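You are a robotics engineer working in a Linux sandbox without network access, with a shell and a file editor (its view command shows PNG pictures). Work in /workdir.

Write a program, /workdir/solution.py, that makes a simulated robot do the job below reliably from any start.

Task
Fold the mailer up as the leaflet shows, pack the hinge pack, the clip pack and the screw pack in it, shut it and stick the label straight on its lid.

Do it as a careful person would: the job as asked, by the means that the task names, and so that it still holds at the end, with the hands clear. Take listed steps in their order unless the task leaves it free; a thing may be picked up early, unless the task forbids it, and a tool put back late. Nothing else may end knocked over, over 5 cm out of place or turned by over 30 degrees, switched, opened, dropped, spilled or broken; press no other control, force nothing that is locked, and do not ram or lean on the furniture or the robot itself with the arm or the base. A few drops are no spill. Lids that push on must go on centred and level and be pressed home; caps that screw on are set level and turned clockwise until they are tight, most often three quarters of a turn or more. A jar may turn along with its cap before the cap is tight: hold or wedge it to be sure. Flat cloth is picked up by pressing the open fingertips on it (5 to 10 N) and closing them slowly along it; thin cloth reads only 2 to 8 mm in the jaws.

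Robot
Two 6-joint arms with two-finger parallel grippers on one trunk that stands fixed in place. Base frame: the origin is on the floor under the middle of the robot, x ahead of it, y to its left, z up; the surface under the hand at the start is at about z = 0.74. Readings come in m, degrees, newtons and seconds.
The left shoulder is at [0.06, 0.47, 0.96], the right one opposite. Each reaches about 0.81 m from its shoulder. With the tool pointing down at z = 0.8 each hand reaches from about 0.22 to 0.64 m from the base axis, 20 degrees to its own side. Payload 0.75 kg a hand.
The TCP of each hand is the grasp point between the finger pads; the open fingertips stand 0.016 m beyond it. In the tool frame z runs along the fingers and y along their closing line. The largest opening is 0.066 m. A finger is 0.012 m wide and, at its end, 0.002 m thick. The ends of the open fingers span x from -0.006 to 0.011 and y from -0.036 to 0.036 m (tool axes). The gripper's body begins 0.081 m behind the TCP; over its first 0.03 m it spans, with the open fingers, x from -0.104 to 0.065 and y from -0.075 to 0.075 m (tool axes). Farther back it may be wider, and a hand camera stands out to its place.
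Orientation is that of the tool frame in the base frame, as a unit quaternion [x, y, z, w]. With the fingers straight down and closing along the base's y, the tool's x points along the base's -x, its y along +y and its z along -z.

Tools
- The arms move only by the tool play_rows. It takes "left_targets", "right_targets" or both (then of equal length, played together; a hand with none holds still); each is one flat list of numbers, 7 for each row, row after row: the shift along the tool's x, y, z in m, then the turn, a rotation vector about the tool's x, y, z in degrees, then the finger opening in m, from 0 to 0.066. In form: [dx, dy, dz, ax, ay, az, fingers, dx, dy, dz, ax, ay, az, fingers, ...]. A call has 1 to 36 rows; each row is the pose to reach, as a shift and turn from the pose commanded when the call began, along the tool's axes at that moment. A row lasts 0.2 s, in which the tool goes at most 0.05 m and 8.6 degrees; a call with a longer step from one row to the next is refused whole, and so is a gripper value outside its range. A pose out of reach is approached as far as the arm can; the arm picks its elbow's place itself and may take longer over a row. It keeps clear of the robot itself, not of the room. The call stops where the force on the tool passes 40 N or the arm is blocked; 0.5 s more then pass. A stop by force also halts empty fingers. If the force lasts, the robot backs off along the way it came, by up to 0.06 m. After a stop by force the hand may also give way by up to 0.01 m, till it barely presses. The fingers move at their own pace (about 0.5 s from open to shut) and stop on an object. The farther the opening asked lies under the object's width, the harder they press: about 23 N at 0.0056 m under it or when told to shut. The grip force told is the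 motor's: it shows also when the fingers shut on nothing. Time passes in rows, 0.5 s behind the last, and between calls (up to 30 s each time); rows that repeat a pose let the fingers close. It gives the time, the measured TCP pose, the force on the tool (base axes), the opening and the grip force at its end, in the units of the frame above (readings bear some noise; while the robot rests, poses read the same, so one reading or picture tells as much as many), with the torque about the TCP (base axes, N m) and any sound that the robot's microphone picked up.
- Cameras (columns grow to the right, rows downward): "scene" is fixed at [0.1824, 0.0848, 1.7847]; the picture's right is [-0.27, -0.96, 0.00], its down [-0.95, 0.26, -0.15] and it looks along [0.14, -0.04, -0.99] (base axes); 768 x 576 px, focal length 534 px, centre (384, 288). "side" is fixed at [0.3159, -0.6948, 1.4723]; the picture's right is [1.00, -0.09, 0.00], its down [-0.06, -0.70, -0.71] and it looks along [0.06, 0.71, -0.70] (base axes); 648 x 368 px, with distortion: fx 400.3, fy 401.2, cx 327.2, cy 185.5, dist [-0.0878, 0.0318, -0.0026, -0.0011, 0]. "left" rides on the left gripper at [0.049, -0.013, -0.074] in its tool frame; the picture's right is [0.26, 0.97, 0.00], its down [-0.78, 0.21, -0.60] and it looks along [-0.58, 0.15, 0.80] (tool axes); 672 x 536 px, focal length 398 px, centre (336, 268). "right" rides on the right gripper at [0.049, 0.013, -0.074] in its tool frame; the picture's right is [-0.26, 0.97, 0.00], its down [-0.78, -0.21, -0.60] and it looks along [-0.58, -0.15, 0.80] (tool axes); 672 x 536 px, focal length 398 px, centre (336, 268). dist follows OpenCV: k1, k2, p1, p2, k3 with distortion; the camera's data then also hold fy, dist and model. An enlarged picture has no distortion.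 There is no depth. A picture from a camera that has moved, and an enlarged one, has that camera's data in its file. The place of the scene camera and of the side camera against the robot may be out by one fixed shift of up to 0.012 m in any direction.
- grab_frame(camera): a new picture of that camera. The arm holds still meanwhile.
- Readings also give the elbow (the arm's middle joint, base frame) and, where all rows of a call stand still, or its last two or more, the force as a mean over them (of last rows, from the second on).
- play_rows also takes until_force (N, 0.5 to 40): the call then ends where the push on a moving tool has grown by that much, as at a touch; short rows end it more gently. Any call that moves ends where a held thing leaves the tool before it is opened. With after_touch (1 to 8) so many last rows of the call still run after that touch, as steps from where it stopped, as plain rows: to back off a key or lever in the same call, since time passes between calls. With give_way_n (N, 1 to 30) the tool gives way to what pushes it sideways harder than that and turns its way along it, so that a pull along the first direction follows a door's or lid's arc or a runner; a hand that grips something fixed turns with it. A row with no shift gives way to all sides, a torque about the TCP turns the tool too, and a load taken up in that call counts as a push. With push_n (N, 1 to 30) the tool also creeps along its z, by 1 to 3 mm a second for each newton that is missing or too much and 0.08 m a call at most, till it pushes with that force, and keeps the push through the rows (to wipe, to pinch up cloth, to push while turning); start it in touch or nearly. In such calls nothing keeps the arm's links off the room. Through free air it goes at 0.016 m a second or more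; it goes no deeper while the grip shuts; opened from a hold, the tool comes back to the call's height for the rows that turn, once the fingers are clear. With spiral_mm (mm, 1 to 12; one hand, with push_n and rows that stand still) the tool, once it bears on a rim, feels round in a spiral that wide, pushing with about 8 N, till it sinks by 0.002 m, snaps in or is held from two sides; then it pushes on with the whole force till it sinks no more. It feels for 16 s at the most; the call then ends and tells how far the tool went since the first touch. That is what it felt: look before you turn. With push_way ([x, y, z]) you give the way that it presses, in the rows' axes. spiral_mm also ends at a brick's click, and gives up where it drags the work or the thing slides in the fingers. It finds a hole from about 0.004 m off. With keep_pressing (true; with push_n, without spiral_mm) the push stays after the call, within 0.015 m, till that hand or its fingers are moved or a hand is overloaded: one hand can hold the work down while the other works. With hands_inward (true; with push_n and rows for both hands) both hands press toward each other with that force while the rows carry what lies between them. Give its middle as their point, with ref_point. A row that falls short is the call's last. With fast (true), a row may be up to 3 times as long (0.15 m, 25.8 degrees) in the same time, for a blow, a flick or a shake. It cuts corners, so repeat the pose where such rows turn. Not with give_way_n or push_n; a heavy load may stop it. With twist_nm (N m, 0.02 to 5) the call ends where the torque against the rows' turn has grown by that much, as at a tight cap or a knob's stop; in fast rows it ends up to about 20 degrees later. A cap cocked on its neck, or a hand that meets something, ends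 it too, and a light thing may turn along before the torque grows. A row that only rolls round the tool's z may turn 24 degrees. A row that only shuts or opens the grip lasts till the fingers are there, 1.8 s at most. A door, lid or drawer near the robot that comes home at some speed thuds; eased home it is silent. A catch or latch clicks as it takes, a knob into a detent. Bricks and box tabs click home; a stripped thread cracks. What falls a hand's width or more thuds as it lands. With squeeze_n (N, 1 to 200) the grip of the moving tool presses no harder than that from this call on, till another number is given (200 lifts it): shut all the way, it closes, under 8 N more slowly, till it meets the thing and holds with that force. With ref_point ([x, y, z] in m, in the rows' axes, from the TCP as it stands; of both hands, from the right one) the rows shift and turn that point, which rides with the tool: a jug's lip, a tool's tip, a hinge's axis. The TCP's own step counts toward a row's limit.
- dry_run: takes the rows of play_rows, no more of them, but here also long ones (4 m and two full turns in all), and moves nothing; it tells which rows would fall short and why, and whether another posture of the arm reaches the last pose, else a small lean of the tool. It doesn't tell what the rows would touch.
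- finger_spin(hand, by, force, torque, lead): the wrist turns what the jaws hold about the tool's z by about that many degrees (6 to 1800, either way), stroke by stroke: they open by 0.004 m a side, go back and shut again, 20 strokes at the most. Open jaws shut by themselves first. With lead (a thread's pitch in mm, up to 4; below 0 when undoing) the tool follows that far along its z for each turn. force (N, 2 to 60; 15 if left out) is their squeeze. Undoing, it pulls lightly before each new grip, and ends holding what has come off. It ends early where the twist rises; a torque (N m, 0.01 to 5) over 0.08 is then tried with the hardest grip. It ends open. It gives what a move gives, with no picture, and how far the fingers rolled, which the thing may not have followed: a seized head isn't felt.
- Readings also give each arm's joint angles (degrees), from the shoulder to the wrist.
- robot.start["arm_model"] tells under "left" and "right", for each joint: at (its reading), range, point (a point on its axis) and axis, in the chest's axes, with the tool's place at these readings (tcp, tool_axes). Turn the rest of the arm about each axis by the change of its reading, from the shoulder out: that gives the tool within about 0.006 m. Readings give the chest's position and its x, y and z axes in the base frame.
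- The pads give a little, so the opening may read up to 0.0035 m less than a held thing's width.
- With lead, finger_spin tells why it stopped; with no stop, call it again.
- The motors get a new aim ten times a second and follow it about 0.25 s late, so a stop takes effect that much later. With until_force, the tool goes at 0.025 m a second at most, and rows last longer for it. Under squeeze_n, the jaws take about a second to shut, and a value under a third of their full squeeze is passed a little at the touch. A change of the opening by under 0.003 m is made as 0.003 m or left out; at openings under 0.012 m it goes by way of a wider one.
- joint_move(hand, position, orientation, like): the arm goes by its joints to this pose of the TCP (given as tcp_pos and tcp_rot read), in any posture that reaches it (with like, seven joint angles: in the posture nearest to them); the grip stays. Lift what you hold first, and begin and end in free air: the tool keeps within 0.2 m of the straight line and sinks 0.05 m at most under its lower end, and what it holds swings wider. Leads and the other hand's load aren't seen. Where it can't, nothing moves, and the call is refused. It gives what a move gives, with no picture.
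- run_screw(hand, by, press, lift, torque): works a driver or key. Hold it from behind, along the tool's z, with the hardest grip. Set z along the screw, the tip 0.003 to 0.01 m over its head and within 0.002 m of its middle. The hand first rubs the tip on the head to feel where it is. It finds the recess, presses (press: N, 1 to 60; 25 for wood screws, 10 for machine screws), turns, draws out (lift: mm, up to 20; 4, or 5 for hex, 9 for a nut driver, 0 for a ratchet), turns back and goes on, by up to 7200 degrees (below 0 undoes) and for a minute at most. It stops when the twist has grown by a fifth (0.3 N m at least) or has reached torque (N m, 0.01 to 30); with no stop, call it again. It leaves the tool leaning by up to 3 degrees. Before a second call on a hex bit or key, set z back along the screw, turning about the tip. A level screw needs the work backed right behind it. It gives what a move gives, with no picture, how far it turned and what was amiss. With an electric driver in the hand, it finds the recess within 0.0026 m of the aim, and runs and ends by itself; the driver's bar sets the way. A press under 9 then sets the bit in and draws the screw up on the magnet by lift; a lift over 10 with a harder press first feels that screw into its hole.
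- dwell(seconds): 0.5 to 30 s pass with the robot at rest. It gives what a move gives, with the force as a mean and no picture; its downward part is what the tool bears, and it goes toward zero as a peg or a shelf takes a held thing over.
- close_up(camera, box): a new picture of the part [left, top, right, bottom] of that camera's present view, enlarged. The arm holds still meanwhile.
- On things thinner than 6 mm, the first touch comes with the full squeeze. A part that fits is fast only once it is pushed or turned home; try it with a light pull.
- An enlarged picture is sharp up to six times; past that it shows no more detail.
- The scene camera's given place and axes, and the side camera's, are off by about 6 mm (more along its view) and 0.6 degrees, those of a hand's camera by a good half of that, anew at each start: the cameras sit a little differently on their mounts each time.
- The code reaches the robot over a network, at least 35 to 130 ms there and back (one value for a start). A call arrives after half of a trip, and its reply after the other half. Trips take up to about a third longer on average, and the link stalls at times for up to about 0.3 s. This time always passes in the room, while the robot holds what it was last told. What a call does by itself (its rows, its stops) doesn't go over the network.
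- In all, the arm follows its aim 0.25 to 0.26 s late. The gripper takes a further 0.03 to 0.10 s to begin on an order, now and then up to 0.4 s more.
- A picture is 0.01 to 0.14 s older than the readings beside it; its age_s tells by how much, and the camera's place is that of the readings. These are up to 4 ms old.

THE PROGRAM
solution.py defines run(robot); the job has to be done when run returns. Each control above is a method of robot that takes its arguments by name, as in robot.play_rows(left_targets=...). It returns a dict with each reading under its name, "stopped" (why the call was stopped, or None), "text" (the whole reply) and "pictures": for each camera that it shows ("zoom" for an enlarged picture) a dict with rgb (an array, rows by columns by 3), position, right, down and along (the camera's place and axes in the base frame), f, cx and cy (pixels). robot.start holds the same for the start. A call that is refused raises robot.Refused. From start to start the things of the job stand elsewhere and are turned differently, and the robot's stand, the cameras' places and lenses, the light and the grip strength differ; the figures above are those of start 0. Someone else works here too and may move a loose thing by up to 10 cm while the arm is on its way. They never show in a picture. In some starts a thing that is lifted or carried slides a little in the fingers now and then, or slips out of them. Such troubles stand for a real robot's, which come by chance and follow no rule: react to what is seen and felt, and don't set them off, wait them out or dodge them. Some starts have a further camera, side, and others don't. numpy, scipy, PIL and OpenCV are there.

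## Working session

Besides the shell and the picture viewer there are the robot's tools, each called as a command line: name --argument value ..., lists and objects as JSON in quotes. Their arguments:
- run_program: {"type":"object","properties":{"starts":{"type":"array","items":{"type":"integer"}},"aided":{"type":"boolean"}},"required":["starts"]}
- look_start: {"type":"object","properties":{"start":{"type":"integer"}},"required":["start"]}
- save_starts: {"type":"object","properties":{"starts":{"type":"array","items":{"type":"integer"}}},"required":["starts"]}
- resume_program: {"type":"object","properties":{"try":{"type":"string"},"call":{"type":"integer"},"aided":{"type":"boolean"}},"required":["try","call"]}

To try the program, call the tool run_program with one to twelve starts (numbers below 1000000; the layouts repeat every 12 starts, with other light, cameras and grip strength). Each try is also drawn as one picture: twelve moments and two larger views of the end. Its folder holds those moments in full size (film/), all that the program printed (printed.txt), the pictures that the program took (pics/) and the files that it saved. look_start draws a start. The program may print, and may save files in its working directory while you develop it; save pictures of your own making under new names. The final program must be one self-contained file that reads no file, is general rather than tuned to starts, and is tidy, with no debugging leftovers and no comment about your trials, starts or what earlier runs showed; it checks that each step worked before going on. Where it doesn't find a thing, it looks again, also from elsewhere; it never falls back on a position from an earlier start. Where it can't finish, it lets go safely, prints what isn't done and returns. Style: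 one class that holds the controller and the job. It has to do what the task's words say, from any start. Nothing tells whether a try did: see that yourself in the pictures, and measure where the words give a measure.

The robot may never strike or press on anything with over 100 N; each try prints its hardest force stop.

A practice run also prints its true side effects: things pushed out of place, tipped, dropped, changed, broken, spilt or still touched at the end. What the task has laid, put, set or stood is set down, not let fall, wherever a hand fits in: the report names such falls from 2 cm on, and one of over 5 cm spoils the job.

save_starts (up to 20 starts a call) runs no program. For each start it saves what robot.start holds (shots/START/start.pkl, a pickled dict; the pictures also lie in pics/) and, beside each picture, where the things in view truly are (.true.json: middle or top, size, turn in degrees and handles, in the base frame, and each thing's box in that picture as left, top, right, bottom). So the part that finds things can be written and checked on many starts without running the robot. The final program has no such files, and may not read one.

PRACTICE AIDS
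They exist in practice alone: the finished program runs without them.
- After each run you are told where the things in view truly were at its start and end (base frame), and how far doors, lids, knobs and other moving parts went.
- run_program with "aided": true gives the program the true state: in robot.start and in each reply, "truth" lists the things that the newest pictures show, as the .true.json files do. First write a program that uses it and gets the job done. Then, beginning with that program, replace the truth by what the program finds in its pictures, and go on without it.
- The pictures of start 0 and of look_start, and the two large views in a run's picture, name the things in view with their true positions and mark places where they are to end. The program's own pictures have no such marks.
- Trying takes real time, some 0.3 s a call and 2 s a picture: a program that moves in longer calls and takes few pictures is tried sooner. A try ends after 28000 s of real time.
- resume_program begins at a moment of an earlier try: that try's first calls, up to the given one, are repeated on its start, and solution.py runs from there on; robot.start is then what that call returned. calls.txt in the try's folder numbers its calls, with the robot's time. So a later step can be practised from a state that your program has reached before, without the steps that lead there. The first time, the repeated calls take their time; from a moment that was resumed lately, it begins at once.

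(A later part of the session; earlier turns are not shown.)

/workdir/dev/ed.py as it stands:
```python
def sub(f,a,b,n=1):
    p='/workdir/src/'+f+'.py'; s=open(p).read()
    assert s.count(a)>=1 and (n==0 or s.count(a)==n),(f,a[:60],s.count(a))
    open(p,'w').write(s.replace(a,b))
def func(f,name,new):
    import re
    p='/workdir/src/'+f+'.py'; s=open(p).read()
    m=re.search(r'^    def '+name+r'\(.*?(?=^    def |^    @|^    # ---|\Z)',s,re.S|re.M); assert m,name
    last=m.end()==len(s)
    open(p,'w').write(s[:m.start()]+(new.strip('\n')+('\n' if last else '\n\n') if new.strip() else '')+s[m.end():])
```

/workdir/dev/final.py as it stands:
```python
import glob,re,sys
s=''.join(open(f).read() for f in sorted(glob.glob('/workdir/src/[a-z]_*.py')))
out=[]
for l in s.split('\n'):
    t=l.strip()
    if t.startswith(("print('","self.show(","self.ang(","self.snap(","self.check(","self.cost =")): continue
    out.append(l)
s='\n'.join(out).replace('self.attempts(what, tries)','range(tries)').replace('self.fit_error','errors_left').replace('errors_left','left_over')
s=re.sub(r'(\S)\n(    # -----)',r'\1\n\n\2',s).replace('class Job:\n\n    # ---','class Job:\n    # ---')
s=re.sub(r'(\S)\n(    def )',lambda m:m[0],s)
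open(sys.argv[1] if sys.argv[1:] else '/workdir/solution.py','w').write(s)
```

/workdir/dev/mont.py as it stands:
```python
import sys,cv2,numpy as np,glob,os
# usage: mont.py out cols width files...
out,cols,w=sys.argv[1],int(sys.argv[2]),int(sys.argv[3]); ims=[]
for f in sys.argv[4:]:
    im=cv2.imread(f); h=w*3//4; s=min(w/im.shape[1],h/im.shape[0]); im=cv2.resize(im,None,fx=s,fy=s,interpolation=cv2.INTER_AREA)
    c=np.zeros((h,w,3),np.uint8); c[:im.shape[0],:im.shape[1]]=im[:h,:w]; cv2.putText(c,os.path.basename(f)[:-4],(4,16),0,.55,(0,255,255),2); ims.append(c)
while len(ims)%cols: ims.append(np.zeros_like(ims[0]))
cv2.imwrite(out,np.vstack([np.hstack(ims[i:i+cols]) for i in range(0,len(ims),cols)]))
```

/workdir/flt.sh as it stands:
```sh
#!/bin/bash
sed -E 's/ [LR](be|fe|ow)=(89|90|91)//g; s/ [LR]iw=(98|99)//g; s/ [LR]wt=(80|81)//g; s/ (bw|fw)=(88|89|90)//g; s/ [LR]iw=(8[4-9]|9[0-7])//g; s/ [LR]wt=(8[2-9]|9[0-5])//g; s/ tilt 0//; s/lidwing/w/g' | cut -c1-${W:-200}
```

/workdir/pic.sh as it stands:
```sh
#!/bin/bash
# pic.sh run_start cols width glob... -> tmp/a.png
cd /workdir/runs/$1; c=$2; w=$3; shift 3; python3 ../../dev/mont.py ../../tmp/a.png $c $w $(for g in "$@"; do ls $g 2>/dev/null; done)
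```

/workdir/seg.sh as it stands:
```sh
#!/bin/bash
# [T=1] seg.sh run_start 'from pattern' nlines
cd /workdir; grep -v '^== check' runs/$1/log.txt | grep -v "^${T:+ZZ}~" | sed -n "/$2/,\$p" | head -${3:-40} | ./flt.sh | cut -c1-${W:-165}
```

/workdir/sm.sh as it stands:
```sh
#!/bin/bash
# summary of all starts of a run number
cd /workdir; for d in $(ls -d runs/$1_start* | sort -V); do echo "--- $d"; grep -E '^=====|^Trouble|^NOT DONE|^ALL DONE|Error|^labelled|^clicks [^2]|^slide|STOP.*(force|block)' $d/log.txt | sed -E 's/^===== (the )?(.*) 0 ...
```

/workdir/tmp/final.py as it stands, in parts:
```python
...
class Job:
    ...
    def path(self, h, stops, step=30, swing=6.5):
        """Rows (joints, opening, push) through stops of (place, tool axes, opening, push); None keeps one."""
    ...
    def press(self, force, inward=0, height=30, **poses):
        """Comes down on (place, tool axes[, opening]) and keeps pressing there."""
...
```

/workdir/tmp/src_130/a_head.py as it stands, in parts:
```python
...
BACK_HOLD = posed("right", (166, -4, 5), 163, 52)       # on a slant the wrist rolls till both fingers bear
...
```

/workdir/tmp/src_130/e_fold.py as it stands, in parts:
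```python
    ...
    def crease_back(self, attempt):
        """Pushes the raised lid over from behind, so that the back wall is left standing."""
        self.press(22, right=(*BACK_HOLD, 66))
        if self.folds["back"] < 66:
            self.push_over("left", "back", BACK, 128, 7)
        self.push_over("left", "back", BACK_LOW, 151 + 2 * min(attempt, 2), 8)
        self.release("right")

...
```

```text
truly, at the start (base frame, m): mailer middle [0.362, 0.045, 0.741], turned -106.0 degrees; hinge pack middle [0.403, 0.446, 0.748], turned 23.0 degrees; mailer inside top [0.365, 0.044, 0.743], turned -106.0 degrees; clip pack middle [0.505, 0.281, 0.748], turned -174.0 degrees; screw pack middle [0.555, 0.214, 0.748], turned 92.0 degrees; label middle [0.396, -0.329, 0.815], turned -90.0 degrees; mailer left inner wall middle [0.412, 0.226, 0.741], turned to 0.0 degrees (shut 90.0, open 0.0); mailer left wall top middle [0.404, 0.197, 0.741], turned to 0.0 degrees (shut 90.0, open 0.0); mailer left outer wall middle [0.395, 0.167, 0.741], turned to -0.0 degrees (shut 90.0, open 0.0); mailer left front ear middle [0.316, 0.181, 0.741], turned to -0.0 degrees (shut 90.0, open 0.0); mailer left back ear middle [0.471, 0.138, 0.741], turned to 0.0 degrees (shut 90.0, open 0.0); mailer right front ear middle [0.253, -0.047, 0.741], turned to -0.0 degrees (shut 90.0, open 0.0); mailer right outer wall middle [0.328, -0.076, 0.741], turned to -0.0 degrees (shut 90.0, open 0.0); mailer right wall top middle [0.32, -0.106, 0.741], turned to 0.0 degrees (shut 90.0, open 0.0); mailer right inner wall middle [0.311, -0.135, 0.741], turned to 0.0 degrees (shut 90.0, open 0.0); mailer left lid wing middle [0.547, 0.105, 0.741], turned to 0.0 degrees (shut 90.0, open 0.0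)
truly, at the end (base frame, m): mailer middle [0.378, 0.045, 0.741], turned -86.0 degrees; hinge pack middle [0.389, -0.003, 0.751], turned -176.0 degrees; mailer inside top [0.382, 0.046, 0.743], turned -86.0 degrees; clip pack middle [0.383, 0.097, 0.751], turned -177.0 degrees; screw pack middle [0.381, 0.049, 0.751], turned 3.0 degrees; label middle [0.382, 0.024, 0.796], turned -87.0 degrees; label feeder middle [0.436, -0.329, 0.777], turned -90.0 degrees; mailer left wall top middle [0.372, 0.14, 0.796], turned to 93.5 degrees (shut 90.0, open 0.0); mailer left front ear middle [0.342, 0.138, 0.768], turned to 89.5 degrees (shut 90.0, open 0.0); mailer left outer wall middle [0.372, 0.144, 0.769], turned to 89.5 degrees (shut 90.0, open 0.0); mailer left inner wall middle [0.372, 0.136, 0.769], turned to 85.8 degrees (shut 90.0, open 0.0); mailer left lid wing middle [0.373, 0.131, 0.774], turned to 94.3 degrees (shut 90.0, open 0.0); mailer left back ear middle [0.402, 0.142, 0.767], turned to 89.5 degrees (shut 90.0, open 0.0); mailer right wall top middle [0.385, -0.05, 0.796], turned to 93.7 degrees (shut 90.0, open 0.0); mailer right front ear middle [0.354, -0.052, 0.768], turned to 89.5 degrees (shut 90.0, open 0.0); mailer right outer wall middle [0.385, -0.053, 0.769], turned to 89.5 degrees (shut 90.0, open 0.0)
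truly, parts that move: mailer left inner wall turns from 90 (shut) to 0 (open) degrees: 0 at the start, -0.1 to 109.4 on the way, 85.8 at the end; mailer left wall top turns from 90 (shut) to 0 (open) degrees: 0 at the start, 0 to 98.6 on the way, 93.5 at the end; mailer left outer wall turns from 90 (shut) to 0 (open) degrees: -0 at the start, -1.2 to 90.6 on the way, 89.5 at the end; mailer left front ear turns from 90 (shut) to 0 (open) degrees: -0 at the start, -48.3 to 146.8 on the way, 89.5 at the end; mailer left back ear turns from 90 (shut) to 0 (open) degrees: 0 at the start, -23.9 to 147.9 on the way, 89.5 at the end; mailer right front ear turns from 90 (shut) to 0 (open) degrees: -0 at the start, -48.3 to 165.2 on the way, 89.5 at the end; mailer right outer wall turns from 90 (shut) to 0 (open) degrees: -0 at the start, -0 to 90.6 on the way, 89.5 at the end; mailer right wall top turns from 90 (shut) to 0 (open) degrees: 0 at the start, -0.8 to 98.7 on the way, 93.7 at the end

start 165: the program ran to its end; ended at 1405 s after 804 calls; force stops 0; side effects: none; picture: runs/130_start165/film.png
truly, at the start (base frame, m): mailer middle [0.315, -0.093, 0.741], turned -113.0 degrees; hinge pack middle [0.574, 0.249, 0.748], turned 100.0 degrees; mailer inside top [0.319, -0.094, 0.743], turned -113.0 degrees; clip pack middle [0.352, 0.274, 0.748], turned 154.0 degrees; screw pack middle [0.239, 0.28, 0.748], turned -44.0 degrees; label middle [0.536, -0.411, 0.815], turned -113.0 degrees; mailer back wall middle [0.39, -0.125, 0.741], turned to -0.0 degrees (shut 90.0, open 0.0); mailer front wall middle [0.241, -0.061, 0.741], turned to 0.0 degrees (shut 90.0, open 0.0); mailer right outer wall middle [0.266, -0.209, 0.741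], turned to -0.0 degrees (shut 90.0, open 0.0); mailer right back ear middle [0.342, -0.233, 0.741], turned to 0.0 degrees (shut 90.0, open 0.0); mailer left outer wall middle [0.365, 0.023, 0.741], turned to -0.0 degrees (shut 90.0, open 0.0); mailer left back ear middle [0.436, -0.015, 0.741], turned to 0.0 degrees (shut 90.0, open 0.0); mailer lid middle [0.464, -0.156, 0.741], turned to -0.0 degrees (shut 90.0, open 0.0); mailer right front ear middle [0.195, -0.17, 0.741], turned to -0.0 degrees (shut 90.0, open 0.0); mailer right wall top middle [0.254, -0.237, 0.741], turned to 0.0 degrees (shut 90.0, open 0.0); mailer left front ear middle [0.288, 0.048, 0.741], turned to -0.0 degrees (shut 90.0, open 0.0)
truly, at the end (base frame, m): mailer middle [0.39, 0.042, 0.741], turned -90.0 degrees; hinge pack middle [0.39, -0.006, 0.751], turned 1.0 degrees; mailer inside top [0.394, 0.042, 0.743], turned -90.0 degrees; clip pack middle [0.391, 0.094, 0.751], turned 1.0 degrees; screw pack middle [0.39, 0.045, 0.751], turned -179.0 degrees; label middle [0.39, 0.02, 0.796], turned -90.0 degrees; mailer left wall top middle [0.389, 0.138, 0.796], turned to 94.7 degrees (shut 90.0, open 0.0); label feeder middle [0.573, -0.427, 0.777], turned -113.0 degrees; mailer left front ear middle [0.358, 0.137, 0.768], turned to 89.5 degrees (shut 90.0, open 0.0); mailer left outer wall middle [0.389, 0.141, 0.769], turned to 89.5 degrees (shut 90.0, open 0.0); mailer left inner wall middle [0.389, 0.134, 0.769], turned to 84.6 degrees (shut 90.0, open 0.0); mailer left lid wing middle [0.39, 0.127, 0.774], turned to 95.6 degrees (shut 90.0, open 0.0); mailer left back ear middle [0.419, 0.138, 0.767], turned to 89.5 degrees (shut 90.0, open 0.0); mailer right wall top middle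 [0.39, -0.053, 0.796], turned to 93.7 degrees (shut 90.0, open 0.0); mailer lid middle [0.39, 0.042, 0.794], turned to 91.4 degrees (shut 90.0, open 0.0); mailer right front ear middle [0.359, -0.053, 0.768], turned to 89.5 degrees (shut 90.0, open 0.0)
truly, parts that move: mailer back wall turns from 90 (shut) to 0 (open) degrees: -0 at the start, -0 to 147.5 on the way, 91.1 at the end; mailer front wall turns from 90 (shut) to 0 (open) degrees: 0 at the start, 0 to 151.2 on the way, 89.3 at the end; mailer right outer wall turns from 90 (shut) to 0 (open) degrees: -0 at the start, -0 to 90.5 on the way, 89.5 at the end; mailer right back ear turns from 90 (shut) to 0 (open) degrees: 0 at the start, -27.4 to 152.5 on the way, 89.5 at the end; mailer left outer wall turns from 90 (shut) to 0 (open) degrees: -0 at the start, -0 to 90.6 on the way, 89.5 at the end; mailer left back ear turns from 90 (shut) to 0 (open) degrees: 0 at the start, -27.4 to 144.6 on the way, 89.5 at the end; mailer lid turns from 90 (shut) to 0 (open) degrees: -0 at the start, -5 to 91.5 on the way, 91.4 at the end; mailer right front ear turns from 90 (shut) to 0 (open) degrees: -0 at the start, -45.7 to 154.3 on the way, 89.5 at the end

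start 166: the program ran to its end; ended at 1545 s after 873 calls; force stops 0; side effects: none; picture: runs/130_start166/film.png
truly, at the start (base frame, m): mailer middle [0.409, -0.11, 0.741], turned 58.0 degrees; hinge pack middle [0.45, 0.251, 0.748], turned -151.0 degrees; mailer inside top [0.406, -0.108, 0.743], turned 58.0 degrees; clip pack middle [0.342, 0.339, 0.748], turned -58.0 degrees; screw pack middle [0.627, 0.353, 0.748], turned -71.0 degrees; label middle [0.432, -0.352, 0.815], turned -99.0 degrees; mailer right lid wing middle [0.327, 0.066, 0.741], turned to 0.0 degrees (shut 90.0, open 0.0); mailer right back ear middle [0.403, 0.033, 0.741], turned to 0.0 degrees (shut 90.0, open 0.0); mailer right inner wall middle [0.507, 0.049, 0.741], turned to 0.0 degrees (shut 90.0, open 0.0); mailer right wall top middle [0.491, 0.023, 0.741], turned to 0.0 degrees (shut 90.0, open 0.0); mailer right outer wall middle [0.475, -0.003, 0.741], turned to -0.0 degrees (shut 90.0, open 0.0); mailer lid middle [0.272, -0.025, 0.741], turned to -0.0 degrees (shut 90.0, open 0.0); mailer tuck flap middle [0.207, 0.015, 0.741], turned to -0.0 degrees (shut 90.0, open 0.0); mailer back wall middle [0.339, -0.067, 0.741], turned to -0.0 degrees (shut 90.0, open 0.0); mailer left lid wing middle [0.215, -0.116, 0.741], turned to 0.0 degrees (shut 90.0, open 0.0); mailer left back ear middle [0.278, -0.169, 0.741], turned to 0.0 degrees (shut 90.0, open 0.0)
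truly, at the end (base frame, m): mailer middle [0.391, 0.045, 0.741], turned -86.0 degrees; hinge pack middle [0.4, -0.002, 0.751], turned -176.0 degrees; mailer inside top [0.395, 0.045, 0.743], turned -86.0 degrees; clip pack middle [0.391, 0.096, 0.751], turned -176.0 degrees; screw pack middle [0.394, 0.047, 0.751], turned 5.0 degrees; label middle [0.392, 0.022, 0.796], turned -85.0 degrees; label feeder middle [0.472, -0.358, 0.777], turned -99.0 degrees; mailer left wall top middle [0.383, 0.14, 0.796], turned to 94.6 degrees (shut 90.0, open 0.0); mailer left front ear middle [0.353, 0.137, 0.768], turned to 89.5 degrees (shut 90.0, open 0.0); mailer left outer wall middle [0.383, 0.143, 0.769], turned to 89.5 degrees (shut 90.0, open 0.0); mailer left inner wall middle [0.384, 0.136, 0.769], turned to 84.6 degrees (shut 90.0, open 0.0); mailer left lid wing middle [0.385, 0.13, 0.774], turned to 95.7 degrees (shut 90.0, open 0.0); mailer left back ear middle [0.413, 0.142, 0.767], turned to 89.5 degrees (shut 90.0, open 0.0); mailer right wall top middle [0.398, -0.05, 0.796], turned to 93.9 degrees (shut 90.0, open 0.0); mailer lid middle [0.391, 0.045, 0.794], turned to 91.5 degrees (shut 90.0, open 0.0); mailer right front ear middle [0.368, -0.053, 0.768], turned to 89.5 degrees (shut 90.0, open 0.0)
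truly, parts that move: mailer right lid wing turns from 90 (shut) to 0 (open) degrees: 0 at the start, 0 to 170.9 on the way, 101.8 at the end; mailer right back ear turns from 90 (shut) to 0 (open) degrees: 0 at the start, -24.4 to 158 on the way, 89.5 at the end; mailer right inner wall turns from 90 (shut) to 0 (open) degrees: 0 at the start, 0 to 110.2 on the way, 85.3 at the end; mailer right wall top turns from 90 (shut) to 0 (open) degrees: 0 at the start, -1.3 to 98.9 on the way, 93.9 at the end; mailer right outer wall turns from 90 (shut) to 0 (open) degrees: -0 at the start, -0 to 90.5 on the way, 89.5 at the end; mailer lid turns from 90 (shut) to 0 (open) degrees: -0 at the start, -6.2 to 91.5 on the way, 91.5 at the end; mailer tuck flap turns from 90 (shut) to 0 (open) degrees: -0 at the start, -0 to 115.3 on the way, 88 at the end; mailer back wall turns from 90 (shut) to 0 (open) degrees: -0 at the start, -0.1 to 146.5 on the way, 91 at the end
```

```bash
cd /workdir; ./sm.sh 130 | sed -E 's/hinge pack; clip pack; screw pack;/packs;/; s/tuck flap; left wing; right wing; shutting the lid; label;/shut;/' | cut -c1-900
```

```text
--- runs/130_start95
slide clip pack [312.07 276.18 756.78] [320.   330.   756.78] slide hinge pack [407.21 229.99 756.78] [440.   330.   756.78] walls; left end; right end; packs; shut; labelled (array([22.2 ,  3.33, 56.33]), np.float64(-0.5042897177911811)) 1.0 pressing the label down; ALL DONE 
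--- runs/130_start96
slide screw pack [397.93 309.78 756.62] [400.   330.   756.62] walls; STOP 253 stopped in row 7 (right hand): the force on the tool passed its limit at 43 N (the readings are from after the stop); the commanded pose is n Trouble with the back wall: stopped in row 7 (right hand): the force on the tool passed its limit at 43 N (the readings are from after the stop); the  **back wall 1@260; left end; right end; packs; shut; labelled (array([20.97,  0.82, 56.81]), np.float64(-0.2825249109711194)) 1.0 pressing the label down; ALL DONE 
--- runs/130_start97
slide screw pack [445.75 280.63 756.64] [480.   290.   756.64] walls; left end; right end; packs; shut; labelled (array([21.25,  3.34, 56.72]), np.float64(-0.6643216441020172)) 1.0 pressing the label down; ALL DONE 
--- runs/130_start98
slide screw pack [390.04 271.9  756.65] [400.   350.   756.65] walls; **back wall 1@283; left end; right end; packs; shut; labelled (array([22.36, -1.46, 56.56]), np.float64(-0.2863873766063989)) 1.0 pressing the label down; ALL DONE 
--- runs/130_start99
walls; left end; right end; packs; shut; labelled (array([20.61, -0.42, 56.53]), np.float64(-0.16706070488100977)) 1.0 pressing the label down; ALL DONE 
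--- runs/130_start160
slide hinge pack [326.5  291.81 756.64] [300.   310.   756.64] slide clip pack [465.12 249.83 756.64] [420.   350.   756.64] walls; left end; right end; packs; shut; labelled (array([21.47,  1.75, 56.49]), np.float64(-1.0973913224316618)) 1.0 pressing the label down; ALL DONE 
--- runs/130_start161
slide clip pack [485.32 264.68 756.49] [300.   290.   756.49] walls; left end; right end; packs; shut; labelled (array([24.63,  1.72, 56.25]), np.float64(-0.43158473186616675)) 1.0 pressing the label down; ALL DONE 
--- runs/130_start162
slide hinge pack [342.82 304.45 756.51] [340.   330.   756.51] walls; left end; right end; hinge pack; Trouble with the hinge pack: the hinge pack is not in the fingers **hinge pack 1@554; clip pack; screw pack; Trouble with the screw pack: the screw pack is not in the fingers **screw pack 1@613; shut; labelled (array([21.32,  0.14, 56.13]), np.float64(-0.007905599424532284)) 1.0 pressing the label down; ALL DONE 
--- runs/130_start163
slide clip pack [435.84 269.59 756.43] [420.   350.   756.43] walls; left end; right end; packs; shut; labelled (array([22.89,  2.04, 56.31]), np.float64(-0.7305394267954739)) 1.0 pressing the label down; ALL DONE 
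--- runs/130_start164
slide screw pack [561.96 206.29 756.52] [300.   290.   756.52] walls; left ears; Trouble with the left ears: a hand fell short of its way **left ears 1@328; left side wall; left inner wall; right end; packs; shut; labelled (array([21.48,  2.55, 56.66]), np.float64(-0.528573830277935)) 1.0 pressing the label down; ALL DONE 
--- runs/130_start165
slide clip pack [347.19 276.24 756.74] [340.   350.   756.74] slide hinge pack [567.7  252.34 756.74] [540.   290.   756.74] raising the lid; front wall; **front wall 1@277; back wall; left end; right end; packs; shut; labelled (array([22.8 ,  1.14, 56.51]), np.float64(-0.059061462439416346)) 1.0 pressing the label down; ALL DONE 
--- runs/130_start166
slide hinge pack [446.   250.04 756.65] [500.   290.   756.65] walls; left end; right end; packs; tuck flap; left wing; right wing; shutting the lid; Trouble with shutting the lid: the lid does not go down **shutting the lid 1@744; label; labelled (array([21.25,  0.06, 56.17]), np.float64(0.3675556709200123)) 1.0 pressing the label down; ALL DONE 
```

View /workdir/runs/130_start96/film.png

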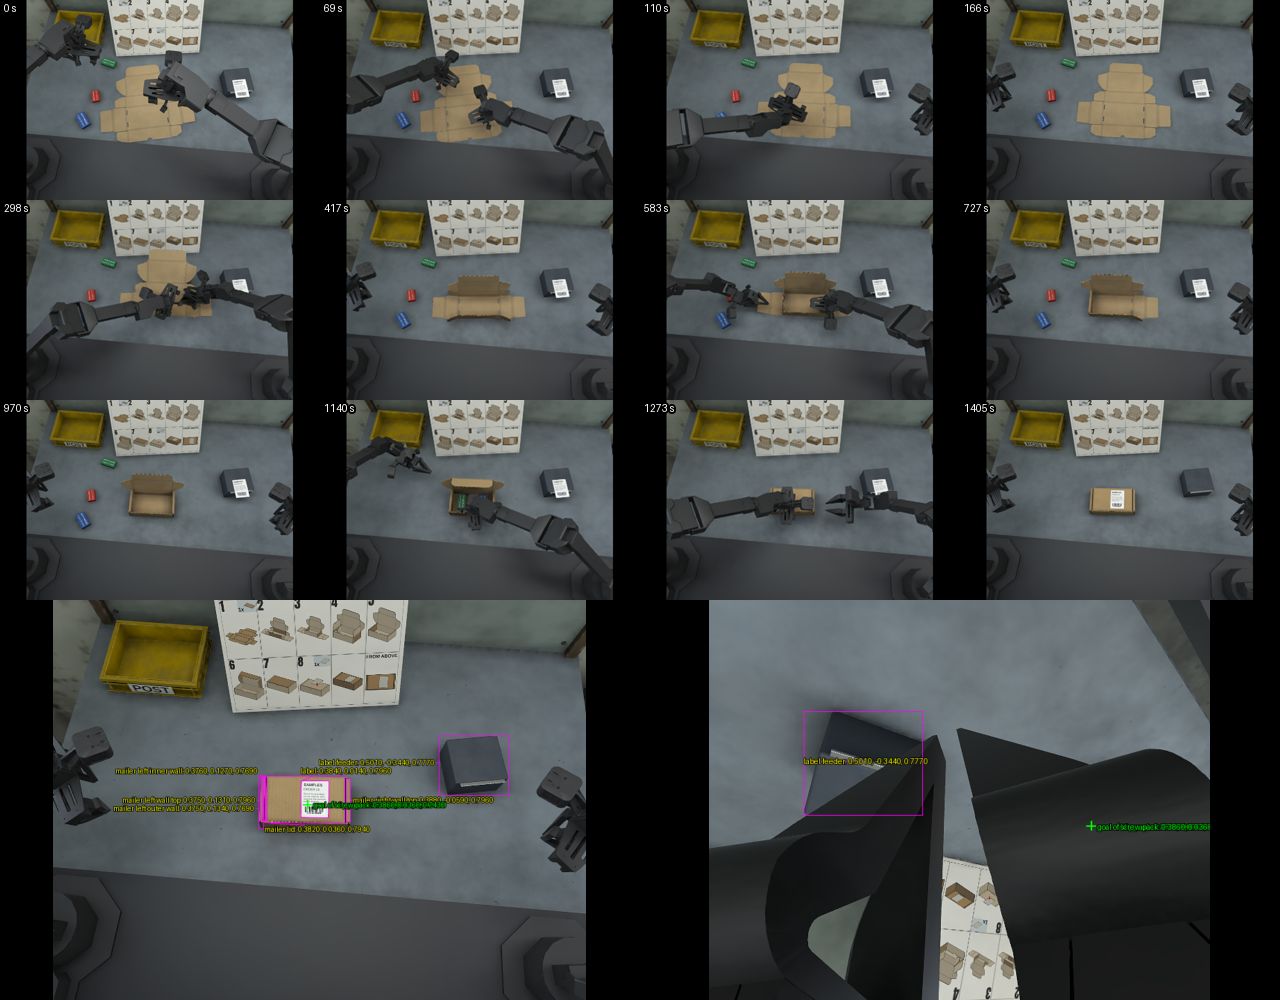

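```bash
cd /workdir; T=1 W=190 ./seg.sh 130_start96 '===== the back wall 0' 26; echo; T=1 W=190 ./seg.sh 130_start164 '===== the left ears 0' 34 | tail -22; echo; T=1 W=190 ./seg.sh 130_start166 '===== shutting the lid 0' 16
```

```text
===== the back wall 0 235 317.3
~ 237 t=321.9 r p=[ 12.4 -15.3  11.2] e=[-2.6 -3.3  0.2] F=[0. 0. 0.] op=0
~ 238 t=322.7 r p=[ 17.8 -10.   10.1] e=[ 2.8  2.  -0.9] F=[0. 0. 0.] op=0
~ 239 t=323.5 r p=[ 14.3 -12.4  10.6] e=[-0.7 -0.4 -0.4] F=[0. 0. 0.] op=0
~ 240 t=324.4 r p=[ 15.9 -12.7  10.5] e=[ 0.9 -0.7 -0.5] F=[0. 0. 0.] op=0
~ 241 t=325.2 r p=[ 16.  -11.7  10. ] e=[ 1.   0.3 -1. ] F=[0. 0. 0.] op=0
~ 242 t=326.6 r p=[ 16.2 -11.2   2.2] e=[ 1.2  0.8 -0.8] F=[  0.   0. -12.] op=0
~ 243 t=328.0 r p=[-10.7 -19.9   2.1] e=[-1.4 -1.9 -0.9] F=[ -3.   -0.7 -12. ] op=0
~ 244 t=330.4 r p=[-11.1 -20.2  35.1] e=[-1.8 -2.2  2.1] F=[0. 0. 0.] op=10
     fit 0.993 [383.6   5.1] -87.9 front=89 back=45
~ 248 t=336.8 r p=[165.4  -4.8  14.2] e=[-0.6 -0.8  1.2] F=[0. 0. 0.] op=66
~ 249 t=337.6 r p=[166.1  -4.1  11.8] e=[ 0.1 -0.1 -1.2] F=[0. 0. 0.] op=66
~ 250 t=338.4 r p=[165.6  -2.9  14.3] e=[-0.4  1.1  1.3] F=[0. 0. 0.] op=66
~ 251 t=339.2 r p=[166.9  -4.2  12.6] e=[ 0.9 -0.2 -0.4] F=[0. 0. 0.] op=66
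~ 252 t=340.0 r p=[167.5  -4.6  11.4] e=[ 1.5 -0.6 -1.6] F=[0. 0. 0.] op=66
STOP 253 stopped in row 7 (right hand): the force on the tool passed its limit at 43 N (the readings are from after the stop); the commanded pose is now the measured one
~ 253 t=342.3 r p=[165.3  -3.1   8.1] e=[0. 0. 0.] F=[0. 0. 0.] op=66
Trouble with the back wall: stopped in row 7 (right hand): the force on the tool passed its limit at 43 N (the readings are from after the stop); the commanded pose is now the measured one
~ 254 t=344.9 r p=[200.9 -11.   77.1] e=[-2.4  3.7  7.7] F=[0. 0. 0.] op=66
     fit 0.688 [383.6   6. ] -87.7 front=89 back=5
     fit 0.986 [383.7   6.2] -87.8 front=89 back=45
===== the back wall 1 260 348.5
~ 262 t=354.7 r p=[165.4  -5.3  13. ] e=[-0.6 -1.3 -0. ] F=[0. 0. 0.] op=66
~ 263 t=355.5 r p=[165.4  -2.5  13.7] e=[-0.6  1.5  0.7] F=[0. 0. 0.] op=66
~ 264 t=356.3 r p=[167.   -4.4  11.9] e=[ 1.  -0.4 -1.1] F=[0. 0. 0.] op=66
~ 265 t=357.3 r p=[166.4  -3.3  13.4] e=[0.4 0.7 0.4] F=[0. 0. 0.] op=66

~ 305 t=445.5 r p=[ 79.5 -13.8  10. ] e=[-0.5  0.2 -1. ] F=[0. 0. 0.] op=0
~ 306 t=446.4 r p=[ 80.6 -14.5  10.8] e=[ 0.6 -0.5 -0.2] F=[0. 0. 0.] op=0
~ 307 t=448.1 r p=[ 81.5 -15.4   1.9] e=[ 1.5 -1.4 -1.1] F=[  0.   0. -18.] op=0
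~ 309 t=451.7 l p=[-119.8  -95.4   28.1] e=[-1.6 -0.4 -0.8] F=[0. 0. 0.] op=0 | r p=[ 81.6 -15.4   1.9] e=[ 1.6 -1.4 -1.1] F=[  0.   0. -18.] op=0
~ 310 t=457.3 l p=[-65.7 -33.4  27.3] e=[-0.3 -2.4 -0.9] F=[ 0.5 -0.8  0. ] op=0 | r p=[ 81.5 -15.3   1.9] e=[ 1.5 -1.3 -1.1] F=[ -0.4   0.6 -18. ] op=0
  more -1.6 -0.2
~ 311 t=458.3 l p=[-64.7 -32.7  28. ] e=[ 0.7 -1.7 -0.3] F=[ 0.3 -0.6  0. ] op=0 | r p=[ 81.5 -15.4   1.8] e=[ 1.5 -1.4 -1.2] F=[ -0.3   0.5 -18. ] op=0
  more -1.7 -0.4
~ 312 t=459.2 l p=[-64.7 -32.9  27.5] e=[ 0.7 -1.9 -0.8] F=[ 0.2 -0.5  0. ] op=0 | r p=[ 81.6 -15.4   1.8] e=[ 1.6 -1.4 -1.2] F=[ -0.2   0.4 -18. ] op=0
  more -1.9 -0.6
~ 313 t=460.2 l p=[-64.5 -33.   27.6] e=[ 1.  -2.  -0.6] F=[ 0.1 -0.3  0. ] op=0 | r p=[ 81.6 -15.4   1.8] e=[ 1.6 -1.4 -1.2] F=[ -0.    0.2 -18. ] op=0
  more -2.1 -0.9
~ 314 t=461.1 l p=[-64.3 -33.   27.7] e=[ 1.2 -2.  -0.5] F=[-0.1 -0.1  0. ] op=0 | r p=[ 81.6 -15.4   1.9] e=[ 1.6 -1.4 -1.1] F=[  0.1   0.1 -18. ] op=0
  more -2.3 -1.1
~ 315 t=462.1 l p=[-64.5 -32.8  27.7] e=[ 0.9 -1.8 -0.5] F=[-0.3  0.1 -0. ] op=0 | r p=[ 81.6 -15.5   1.8] e=[ 1.6 -1.5 -1.2] F=[  0.2  -0.1 -18. ] op=0
held t=471.6 l p=[-64.  -31.6  28. ] err=[ 1.4 -0.6 -0.3] rot=[-0.2  0.  -0.6] op=0.0
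~ 317 t=474.2 l p=[-106.8  -18.3   29.6] e=[ 1.1 -0.2  1.5] F=[0. 0. 0.] op=0 | r p=[ 81.6 -15.5   1.8] e=[ 1.6 -1.5 -1.2] F=[  0.  -0. -18.] op=0
~ 318 t=475.6 l p=[-158.3  -27.5   73.1] e=[ 2.   0.5 -0.3] F=[0. 0. 0.] op=0 | r p=[ 81.6 -15.5   1.8] e=[ 1.6 -1.5 -1.2] F=[  0.  -0. -18.] op=0
~ 320 t=480.5 l p=[-117.9   99.2   20.3] e=[ 0.3  0.5 -2.1] F=[0. 0. 0.] op=0 | r p=[ 81.7 -15.5   1.8] e=[ 1.7 -1.5 -1.2] F=[  0.  -0. -18.] op=0
~ 321 t=486.1 l p=[-91.7  68.   36.8] e=[0. 0. 0.] F=[0. 0. 0.] op=0 | r p=[ 84.6 -15.5   1.5] e=[0. 0. 0.] F=[0. 0. 0.] op=0
Trouble with the left ears: a hand fell short of its way
~ 322 t=488.7 l p=[-114.3   19.    75.3] e=[0. 0. 0.] F=[0. 0. 0.] op=10

===== shutting the lid 0 725 1314.8
~ 727 t=1319.7 r p=[ 90.5 -34.2  68.2] e=[ 0.5 -2.2 -0.8] F=[0. 0. 0.] op=28
~ 728 t=1320.5 r p=[ 89.3 -30.8  69.4] e=[-0.7  1.2  0.4] F=[0. 0. 0.] op=28
~ 729 t=1321.4 r p=[ 89.1 -30.1  69.5] e=[-0.9  1.9  0.5] F=[0. 0. 0.] op=28
~ 730 t=1322.2 r p=[ 89.7 -31.   69.2] e=[-0.3  1.   0.2] F=[0. 0. 0.] op=28
~ 731 t=1323.0 r p=[ 90.4 -33.1  69. ] e=[ 0.4 -1.1 -0. ] F=[0. 0. 0.] op=28
~ 732 t=1324.9 r p=[ 90.2 -35.9  61.3] e=[ 0.2 -3.9  0.3] F=[ -1.3   0.  -16. ] op=28
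~ 734 t=1328.7 l p=[  8.1  39.4 162.1] e=[ 1.   6.8 13.5] F=[0. 0. 0.] op=65 | r p=[ 90.1 -36.   61.3] e=[ 0.1 -4.   0.3] F=[ -1.3   0.  -16. ] op=28
~ 735 t=1330.6 l p=[  8.3  -0.2 161.7] e=[ 1.2  1.1 14.9] F=[ 0.  -1.3 -0.4] op=65 | r p=[ 89.2 -35.3  60.8] e=[-0.8 -3.3 -0.2] F=[ -1.3   1.  -16. ] op=28
Trouble with shutting the lid: the lid does not go down
~ 736 t=1333.2 l p=[ -9.7   8.  219.1] e=[-1.1  1.4 -0.3] F=[0. 0. 0.] op=66 | r p=[ 89.1 -35.6  61. ] e=[-0.9 -3.6 -0. ] F=[ -1.3   0.  -16. ] op=28
~ 737 t=1336.7 r p=[149.1 -32.7  96.4] e=[-0.3 -0.7 -1.1] F=[0. 0. 0.] op=38
     fit 0.996 [381.2  40.6] -88.7 front=90 back=87 lid=9
     fit 0.996 [381.9  41.6] -88.8 front=90 back=91 lid=1
     fit 0.974 [381.1  40.9] -88.7 front=90 back=92
===== shutting the lid 1 744 1345.4
```

```bash
cd /workdir; T=1 W=190 ./seg.sh 130_start164 'Trouble with the left ears' 7; ls runs/130_start164/s0* | head -14; grep -n -E '^(31[89]|32[0-4]) ' runs/130_start164/calls.txt; grep -E 'TEXT 32[0-3]' runs/130_start164/log.txt | cut -c1-300; ./pic.sh 130_start164 3 520 's00[4-6]*'
```

```text
Trouble with the left ears: a hand fell short of its way
~ 322 t=488.7 l p=[-114.3   19.    75.3] e=[0. 0. 0.] F=[0. 0. 0.] op=10
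~ 323 t=491.2 l p=[-115.1   17.5  147.2] e=[-0.8 -1.5  6.9] F=[0. 0. 0.] op=20
~ 324 t=494.0 r p=[101.3 -33.3  58.3] e=[  4.3 -11.6 -16.7] F=[0. 0. 0.] op=10
     fit 0.946 [377.2 -25. ] -86.4 front=83 back=83 frontEL=88 backEL=26
===== the left ears 1 328 498.0
~ 330 t=505.1 r p=[ 80.2 -17.5   8.3] e=[ 0.2 -3.5 -2.7] F=[0. 0. 0.] op=0
runs/130_start164/s001_look.png
runs/130_start164/s002_look.png
runs/130_start164/s003_look.png
runs/130_start164/s004_look.png
runs/130_start164/s005_look.png
runs/130_start164/s006_look.png
runs/130_start164/s007_look.png
runs/130_start164/s008_look.png
runs/130_start164/s009_look.png
runs/130_start164/s010_look.png
runs/130_start164/s011_look.png
runs/130_start164/s012_look.png
runs/130_start164/s013_look.png
runs/130_start164/s014_look.png
318:318 475.6 s play_rows
319:319 479.1 s play_rows
320:320 480.5 s play_rows
321:321 486.1 s play_rows
322:322 488.7 s play_rows
323:323 491.2 s play_rows
324:324 494.0 s play_rows
```

View /workdir/tmp/a.png

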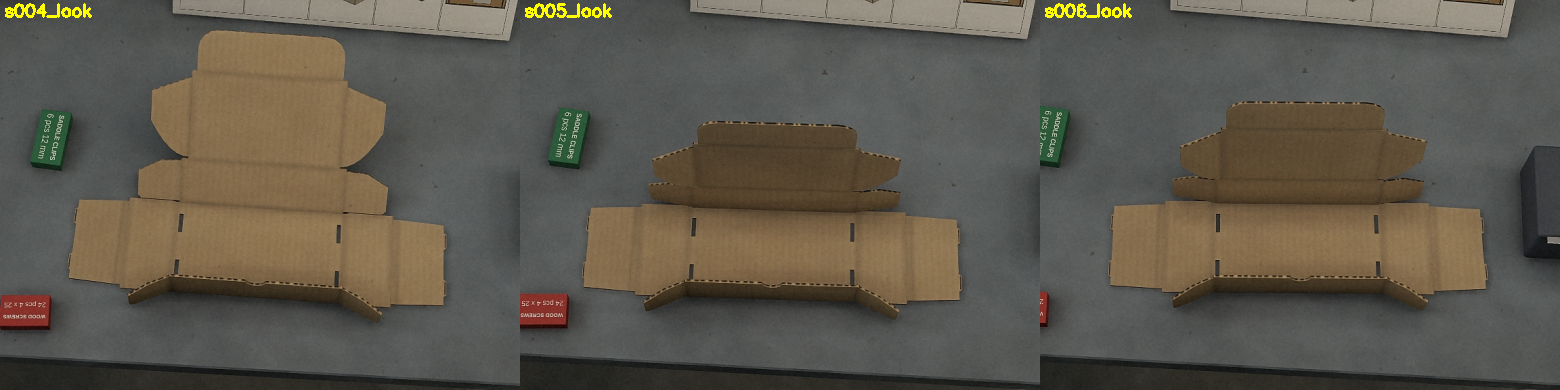

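```bash
cd /workdir; python3 - <<'E'
import sys; sys.path.insert(0,'dev')
from ed import *
sub('e_fold','self.press(22, right=(*BACK_HOLD, 66))','self.press(22 - attempt, right=(*BACK_HOLD, 66))')
E
python3 dev/final.py tmp/final.py; python3 -m py_compile tmp/final.py; wc tmp/final.py; python3 -m pyflakes tmp/final.py 2>&1 | head; awk 'length>132' tmp/final.py | wc -l; awk 'length>120' tmp/final.py | wc -l; grep -n -E "print\(|self\.(cost|ang|show|snap|attempts|check\()|left_over|open\(" tmp/final.py | cut -c1-170; grep -n -B3 -A1 '# -----' tmp/final.py | cut -c1-100 | head -70
```

```text
  1895  14091 106707 tmp/final.py
python3.13: No module named pyflakes
9
49
613:            print(f"Trouble with {self.todo}: {trouble}")
830:        left_over = [abs(e) for e in misfits(x)[2:]]
832:        return all(sum((e < 2).sum() for e, v in zip(left_over, views) if v.hand == h) > 400 for h in HANDS)
1886:            print(f"Not done: {self.todo} and all that follows ({trouble}).")
1891:            print("The mailer is folded, packed, shut and labelled.")
354-
355-
356-class Job:
357:    # ------------------------------------------------------------------ the arms
358-    def __init__(self, robot):
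--
626-                except Trouble:
627-                    place = self.aim(h)[0]
628-
629:    # ------------------------------------------------------------------ cameras and calibration
630-    def scene_view(self, middle=None, width=None):
--
845-            misfit(x)
846-        self.scene_fix = x
847-
848:    # ------------------------------------------------------------------ seeing the folded maile
849-    def placed(self, state):
--
1018-                              + [np.c_[rim, np.full(len(rim), self.table + height)] for height 
1019-
1020-
1021:    # ------------------------------------------------------------------ placing the blank
1022-    def press(self, force, inward=0, height=30, **poses):
--
1157-                self.find_blank()
1158-        raise Trouble("the blank could not be placed and measured")
1159-
1160:    # ------------------------------------------------------------------ ways of folding
1161-    def give(self, h, way):
--
1250-        place, tool = self.aim(h)
1251-        self.go(h, (None, None, None, 0 * UP), (place - length * tool[:, 2],))
1252-
1253:    # ------------------------------------------------------------------ the walls
1254-    def lift_back(self, attempt):
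--
1386-            self.press_top(h)       # this takes the tabs all the way into their slots
1387-            self.release(h)
1388-
1389:    # ------------------------------------------------------------------ the packs
1390-    def find_pack(self, view, name):
--
1578-                raise
1579-        self.laid.add(name)
1580-
1581:    # ------------------------------------------------------------------ the lid
1582-    def crease_wing(self, h, angle):
--
1678-        self.look()
1679-        return self.folds["lid"] > 82
1680-
1681:    # ------------------------------------------------------------------ the label
1682-    def seek_label(self, view):
--
1810-        self.aim_label("right")
1811-        self.lay_label("right")
1812-
1813:    # ------------------------------------------------------------------ the job
1814-    def achieve(self, what, where, step, done, *doubtful, holder=None, tries=4):
```

```bash
cd /workdir; cat src/c_cal.py
```

```text
    # ------------------------------------------------------------------ cameras and calibration
    def scene_view(self, middle=None, width=None):
        """A picture of the scene camera; with a middle (base frame), enlarged to that width there."""
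        if middle is None:
            view = View(self.call("grab_frame", camera="scene")["pictures"]["scene"], self.cast["scene"])
        else:
            size = A(self.scene.rgb.shape[1::-1])
            half = size / 2 * min(1, width * self.scene.f / norm(middle - self.scene.place) / size[0])
            at = np.clip(self.scene.pixel(middle), half, size - half)
            box = [int(v) for v in (*(at - half), *(at + half))]
            view = View(self.call("close_up", camera="scene", box=box)["pictures"]["zoom"], self.cast["scene"])
        view.told = view.place, view.axes
        view.place, view.axes = view.place + self.scene_fix[:3], rotation(self.scene_fix[3:]) @ view.axes
        return view

    def hand_view(self, h):
        view = View(self.call("grab_frame", camera=h)["pictures"][h], self.cast[h])
        place, tool = self.reading(h)
        view.hand, view.joints = h, self.joints(h)
        view.seat = (view.place - place) @ tool, tool.T @ view.axes
        return self.seat(view)

    def seat(self, view, own=False):
        """Puts a hand camera where it truly is, in the base frame or in that of its own fingertips."""
        place, tool = (np.zeros(3), np.eye(3)) if own else self.true_pose(view.hand, view.joints)
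        mount = self.mount[view.hand]
        view.place, view.axes = place + tool @ (view.seat[0] + mount[:3]), tool @ rotation(mount[3:]) @ view.seat[1]
        return view

    def looks(self, h, *vantages):
        """Views in which to seek a thing: the scene camera's, then also a hand's, with that hand over each vantage."""
        yield self.scene_view()
        for vantage in vantages:
            self.fly(**{h: (self.local([*vantage, self.table + 220]), pointing(-self.yaw, 85), 66)})
            yield self.scene_view()
            yield self.hand_view(h)

    def plan_view(self, view, height, pitch=3.0):
        """The picture as a map of a level plane; gives it with the base coordinates of its pixels."""
        grid = np.stack([*np.meshgrid(np.arange(100, 800, pitch), np.arange(-600, 650, pitch), indexing="ij")], -1)
        at = view.pixel(np.dstack([grid, np.full(grid.shape[:2], height)])).astype(np.float32) - 0.5
        return cv2.remap(view.soft, at[..., 0], at[..., 1], cv2.INTER_LINEAR), grid

    def colour_cast(self, view):
        """The tint that light and camera give to the grey table, which is the least warm thing about the work place."""
        colours, grid = self.plan_view(view, self.table, 6.0)
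        colours = colours[(abs(grid - [430, 0]) < [170, 520]).all(-1) & (colours.min(2) > 30)]
        tints = colours / colours.mean(1, keepdims=True)
        coolest = tints[np.argsort(tints[:, 0] - tints[:, 2])[:len(tints) // 2]]
        return np.median(coolest, 0) if len(coolest) else 1

    @staticmethod
    def cardness(rgb):
        """From 0 to 1: how much a colour looks like brown card."""
        r, g, b = np.moveaxis(rgb, -1, 0)
        warmth, hue = (r - b) / (r + b + 10), (g - b) / (np.maximum(r - b, 0) + 3)
        return np.clip((warmth - 0.08) / 0.08, 0, 1) * (warmth < 0.62) * (hue > 0.25) * (hue < 1.0)

    def seek_blank(self, view):
        """Seeks the flat blank anywhere on the table; gives its frame as (x, y, yaw), or None."""
        colours, grid = self.plan_view(view, self.table + 3, 4.0)
        card = cv2.copyMakeBorder(self.cardness(colours).astype(np.float32) - 0.5, *[72] * 4, cv2.BORDER_CONSTANT, value=-0.5)
        best = (-1,)
        for yaw in range(0, 360, 3):
            shape = np.zeros((145, 145), np.uint8)
            corners = (OUTLINE @ turn("z", yaw)[:2, :2].T / 4 + 72)[:, ::-1]
            cv2.fillPoly(shape, [np.round(corners * 16).astype(np.int32)], 1, shift=4)
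            pattern = 2.0 * shape - cv2.dilate(shape, np.ones((9, 9), np.uint8))
            _, score, _, (j, i) = cv2.minMaxLoc(cv2.matchTemplate(card, pattern.astype(np.float32), cv2.TM_CCORR))
            best = max(best, (2 * score / abs(pattern).sum(), *grid[i, j], yaw))
        print('blank', np.round(best, 2))
        return A(best[1:]) if best[0] > 0.55 else None

    def blank_marks(self, view, frame, table, reach, hidden=None):
        """Edge points of the flat blank as a picture shows them: which, at what pixel, normal and weight."""
        axes = turn("z", frame[2])
        points, outward = EDGE @ axes.T + [frame[0], frame[1], table], EDGE_OUT @ axes.T
        brown = view.soft[..., 0] - view.soft[..., 2]
        at, normal, fall = view.edges(brown, points, np.cross([0, 0, 1], outward), outward, reach, hidden)
        good = (fall > 0.25 * np.percentile(brown, 85)) & ((points - view.place) @ view.axes[:, 2] > 20)
        good &= ~EDGE_SLOT | (reach <= 8)
        facing = ((view.place - points) * outward).sum(1) / norm(view.place - points) > 0.15
        return good, at[good], normal[good], np.where(facing, 0.3, 1.0)[good]

    @staticmethod
    def blank_misfit(view, frame, table, marks):
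        good, at, normal, weight = marks
        points = EDGE[good] @ turn("z", frame[2]).T + [frame[0], frame[1], table]
        return weight * ((view.pixel(points) - at) * normal).sum(1)

    def find_blank(self):
        """Sets the mailer's frame from the scene camera's view of the flat blank; gives that view."""
        self.park(*HANDS)
        frames = map(self.seek_blank, self.looks("left", (400, 570), (260, 200), (260, 0)))
        frame = next((frame for frame in frames if frame is not None), None)
        if frame is None:
            raise Trouble("the blank is not to be seen")
        self.park(*HANDS)
        view = self.scene_view(A([*frame[:2], self.table]) + turn("z", frame[2]) @ [0, 50, 0], 660)
        for reach in (16, 8, 4, 3):
            marks = self.blank_marks(view, frame, self.table, reach)
            frame = least_squares(lambda x: self.blank_misfit(view, x, self.table, marks), frame,
                                  loss="cauchy", f_scale=reach / 6).x
        self.origin, self.yaw = A([*frame[:2], self.table]), wrap(frame[2])
        return view

    @staticmethod
    def finger_points(opening, back):
        """Corners of both fingers so far behind their ends: [finger, inner or outer, -x or +x side]."""
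        half, thick, slope_in, slope_out, slope_low, slope_high = FINGER
        back = A(back, float)[:, None, None, None]
        x = A([-half, half]) + back * A([-slope_low, slope_high])
        y = A([-1, 1])[:, None, None] * (opening / 2 + A([[0], [thick]]) + back * A([[slope_in], [slope_out]]))
        return np.stack(np.broadcast_arrays(x, y, -back), -1)

    def finger_edges(self, opening):
        """Points, directions and outward ways of the fingers' outline as their own camera sees it."""
        c = self.finger_points(opening, np.r_[0, np.linspace(3, 28, 12)])
        points, along, outward = [], [], []
        for k in (0, 1):
            for line, out in ((c[1:, k, 1, 1], c[1:, k, 1, 1] - c[1:, k, 0, 0]),
                              (c[1:, k, 0, 0], c[1:, k, 0, 0] - c[1:, k, 1, 1]),
                              (np.linspace(*c[0, k, 0], 12)[2:-2], A([[0, 1 - 2 * k, 1.0]] * 8))):
                points += [line]
                along += [np.gradient(line, axis=0)]
                outward += [0.1 * out]
        return map(np.vstack, (points, along, outward))

    def finger_mask(self, view, margin):
        """The part of a hand camera's picture that its open fingers hide."""
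        mask = np.zeros(view.rgb.shape[:2], np.uint8)
        self.seat(view, own=True)
        corners = self.finger_points(66, [0, 55])
        for k in (0, 1):
            hull = cv2.convexHull(view.pixel(corners[:, k].reshape(-1, 3)).clip(-9999, 9999).astype(np.int32))
            cv2.fillConvexPoly(mask, hull, 1)
        self.seat(view)
        return cv2.dilate(mask, np.ones((2 * margin + 1,) * 2, np.uint8))

    def finger_marks(self, views, reach):
        view = self.seat(views[0], own=True)
        dark = -np.mean([v.soft[..., 0] for v in views], 0)
        at, normal, fall = view.edges(dark, *self.finger_edges(66), reach)
        return at, normal * (fall > 8)[:, None]

    def finger_misfit(self, view, marks):
        points = next(self.finger_edges(66))
        return ((self.seat(view, own=True).pixel(points) - marks[0]) * marks[1]).sum(1)

    def survey(self):
        """Pictures of the blank by both hand cameras."""
        views = []
        for h in HANDS:
            for pose in SURVEY:
                place, tool = posed(h, pose[3:], *pose[:3])
                self.fly(**{h: (self.local([*HOME, TABLE] + turn("z", -90) @ place), turn("z", -90 - self.yaw) @ tool, 66)})
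                self.call("dwell", seconds=0.5)
                views.append(self.hand_view(h))
            self.park(h)
        return views

    def fit_mount(self, views):
        """Fits a hand camera's place to the outline of its fingers; gives their edge marks."""
        h = views[0].hand

        def misfit(mount):
            self.mount[h] = mount
            return np.r_[self.finger_misfit(views[0], marks), mount / ARM_SPREAD[15:]]

        for reach in (30, 15, 6, 3):
            marks = self.finger_marks(views, reach)
            self.mount[h] = least_squares(misfit, self.mount[h], loss="cauchy", f_scale=max(1, reach / 6)).x
        return self.finger_marks(views, 3)

    def calibrate(self, views):
        """Fits the errors of the arms, the camera mounts and the blank's frame to the hand cameras' pictures."""
        own = {h: [v for v in views if v.hand == h] for h in HANDS}
        fingers = {h: self.fit_mount(own[h]) for h in HANDS}
        hidden = {h: self.finger_mask(own[h][0], 7) for h in HANDS}
        spread = np.r_[12, 12, 1, 1.5, ARM_SPREAD, ARM_SPREAD]
        prior = np.r_[self.origin[:2], self.yaw, TABLE, np.zeros(42)]
        x = np.concatenate([prior[:4]] + [part[h] for h in HANDS for part in (self.zero, self.shift, self.wrist, self.mount)])

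        def adopt(x):
            for h, errors in zip(HANDS, x[4:].reshape(2, -1)):
                self.zero[h], self.shift[h], self.wrist[h], self.mount[h] = np.split(errors, [6, 9, 15])

        def misfits(x):
            adopt(x)
            return ([3 * self.finger_misfit(own[h][0], fingers[h]) for h in HANDS]
                    + [self.blank_misfit(self.seat(v), x[:3], x[3], m) for v, m in zip(views, marks)])

        for reach in (60, 40, 24, 14, 8, 5, 4):
            adopt(x)
            marks = [self.blank_marks(self.seat(v), x[:3], x[3], reach, hidden[v.hand]) for v in views]
            scale, leeway = max(reach / 5, 1), spread * (1 if reach < 20 else np.r_[[1] * 4, [*[1] * 6, *[0.2] * 9, *[1] * 6] * 2])
            for _ in range(4):
                error = np.concatenate(misfits(x))
                slope = A([(np.concatenate(misfits(x + 0.01 * e)) - error) / 0.01 for e in np.eye(len(x))]).T
                weight = 1 / (1 + (error / scale) ** 2) / (4 * scale) ** 2
                x = x - np.linalg.solve(slope.T * weight @ slope + np.diag(leeway ** -2.0),
                                        slope.T @ (weight * error) + (x - prior) / leeway ** 2)
        self.fit_error = [abs(e) for e in misfits(x)[2:]]
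        self.table, self.origin, self.yaw = x[3], x[[0, 1, 3]], wrap(x[2])
        return all(sum((e < 2).sum() for e, v in zip(self.fit_error, views) if v.hand == h) > 400 for h in HANDS)

    def fix_scene(self, view):
        """Shifts and turns the scene camera so that it sees the blank where the hands do."""
        frame, (place, axes), x = [*self.origin[:2], self.yaw], view.told, self.scene_fix

        def misfit(x):
            view.place, view.axes = place + x[:3], rotation(x[3:]) @ axes
            return np.r_[self.blank_misfit(view, frame, self.table, marks), 4 * x / [8, 8, 9, 0.5, 0.5, 0.5]]

        for reach in (45, 20, 8, 4, 3):
            marks = self.blank_marks(view, frame, self.table, reach)
            x = least_squares(misfit, x, loss="soft_l1", f_scale=max(1, reach / 6)).x
            misfit(x)
        self.scene_fix = x
```

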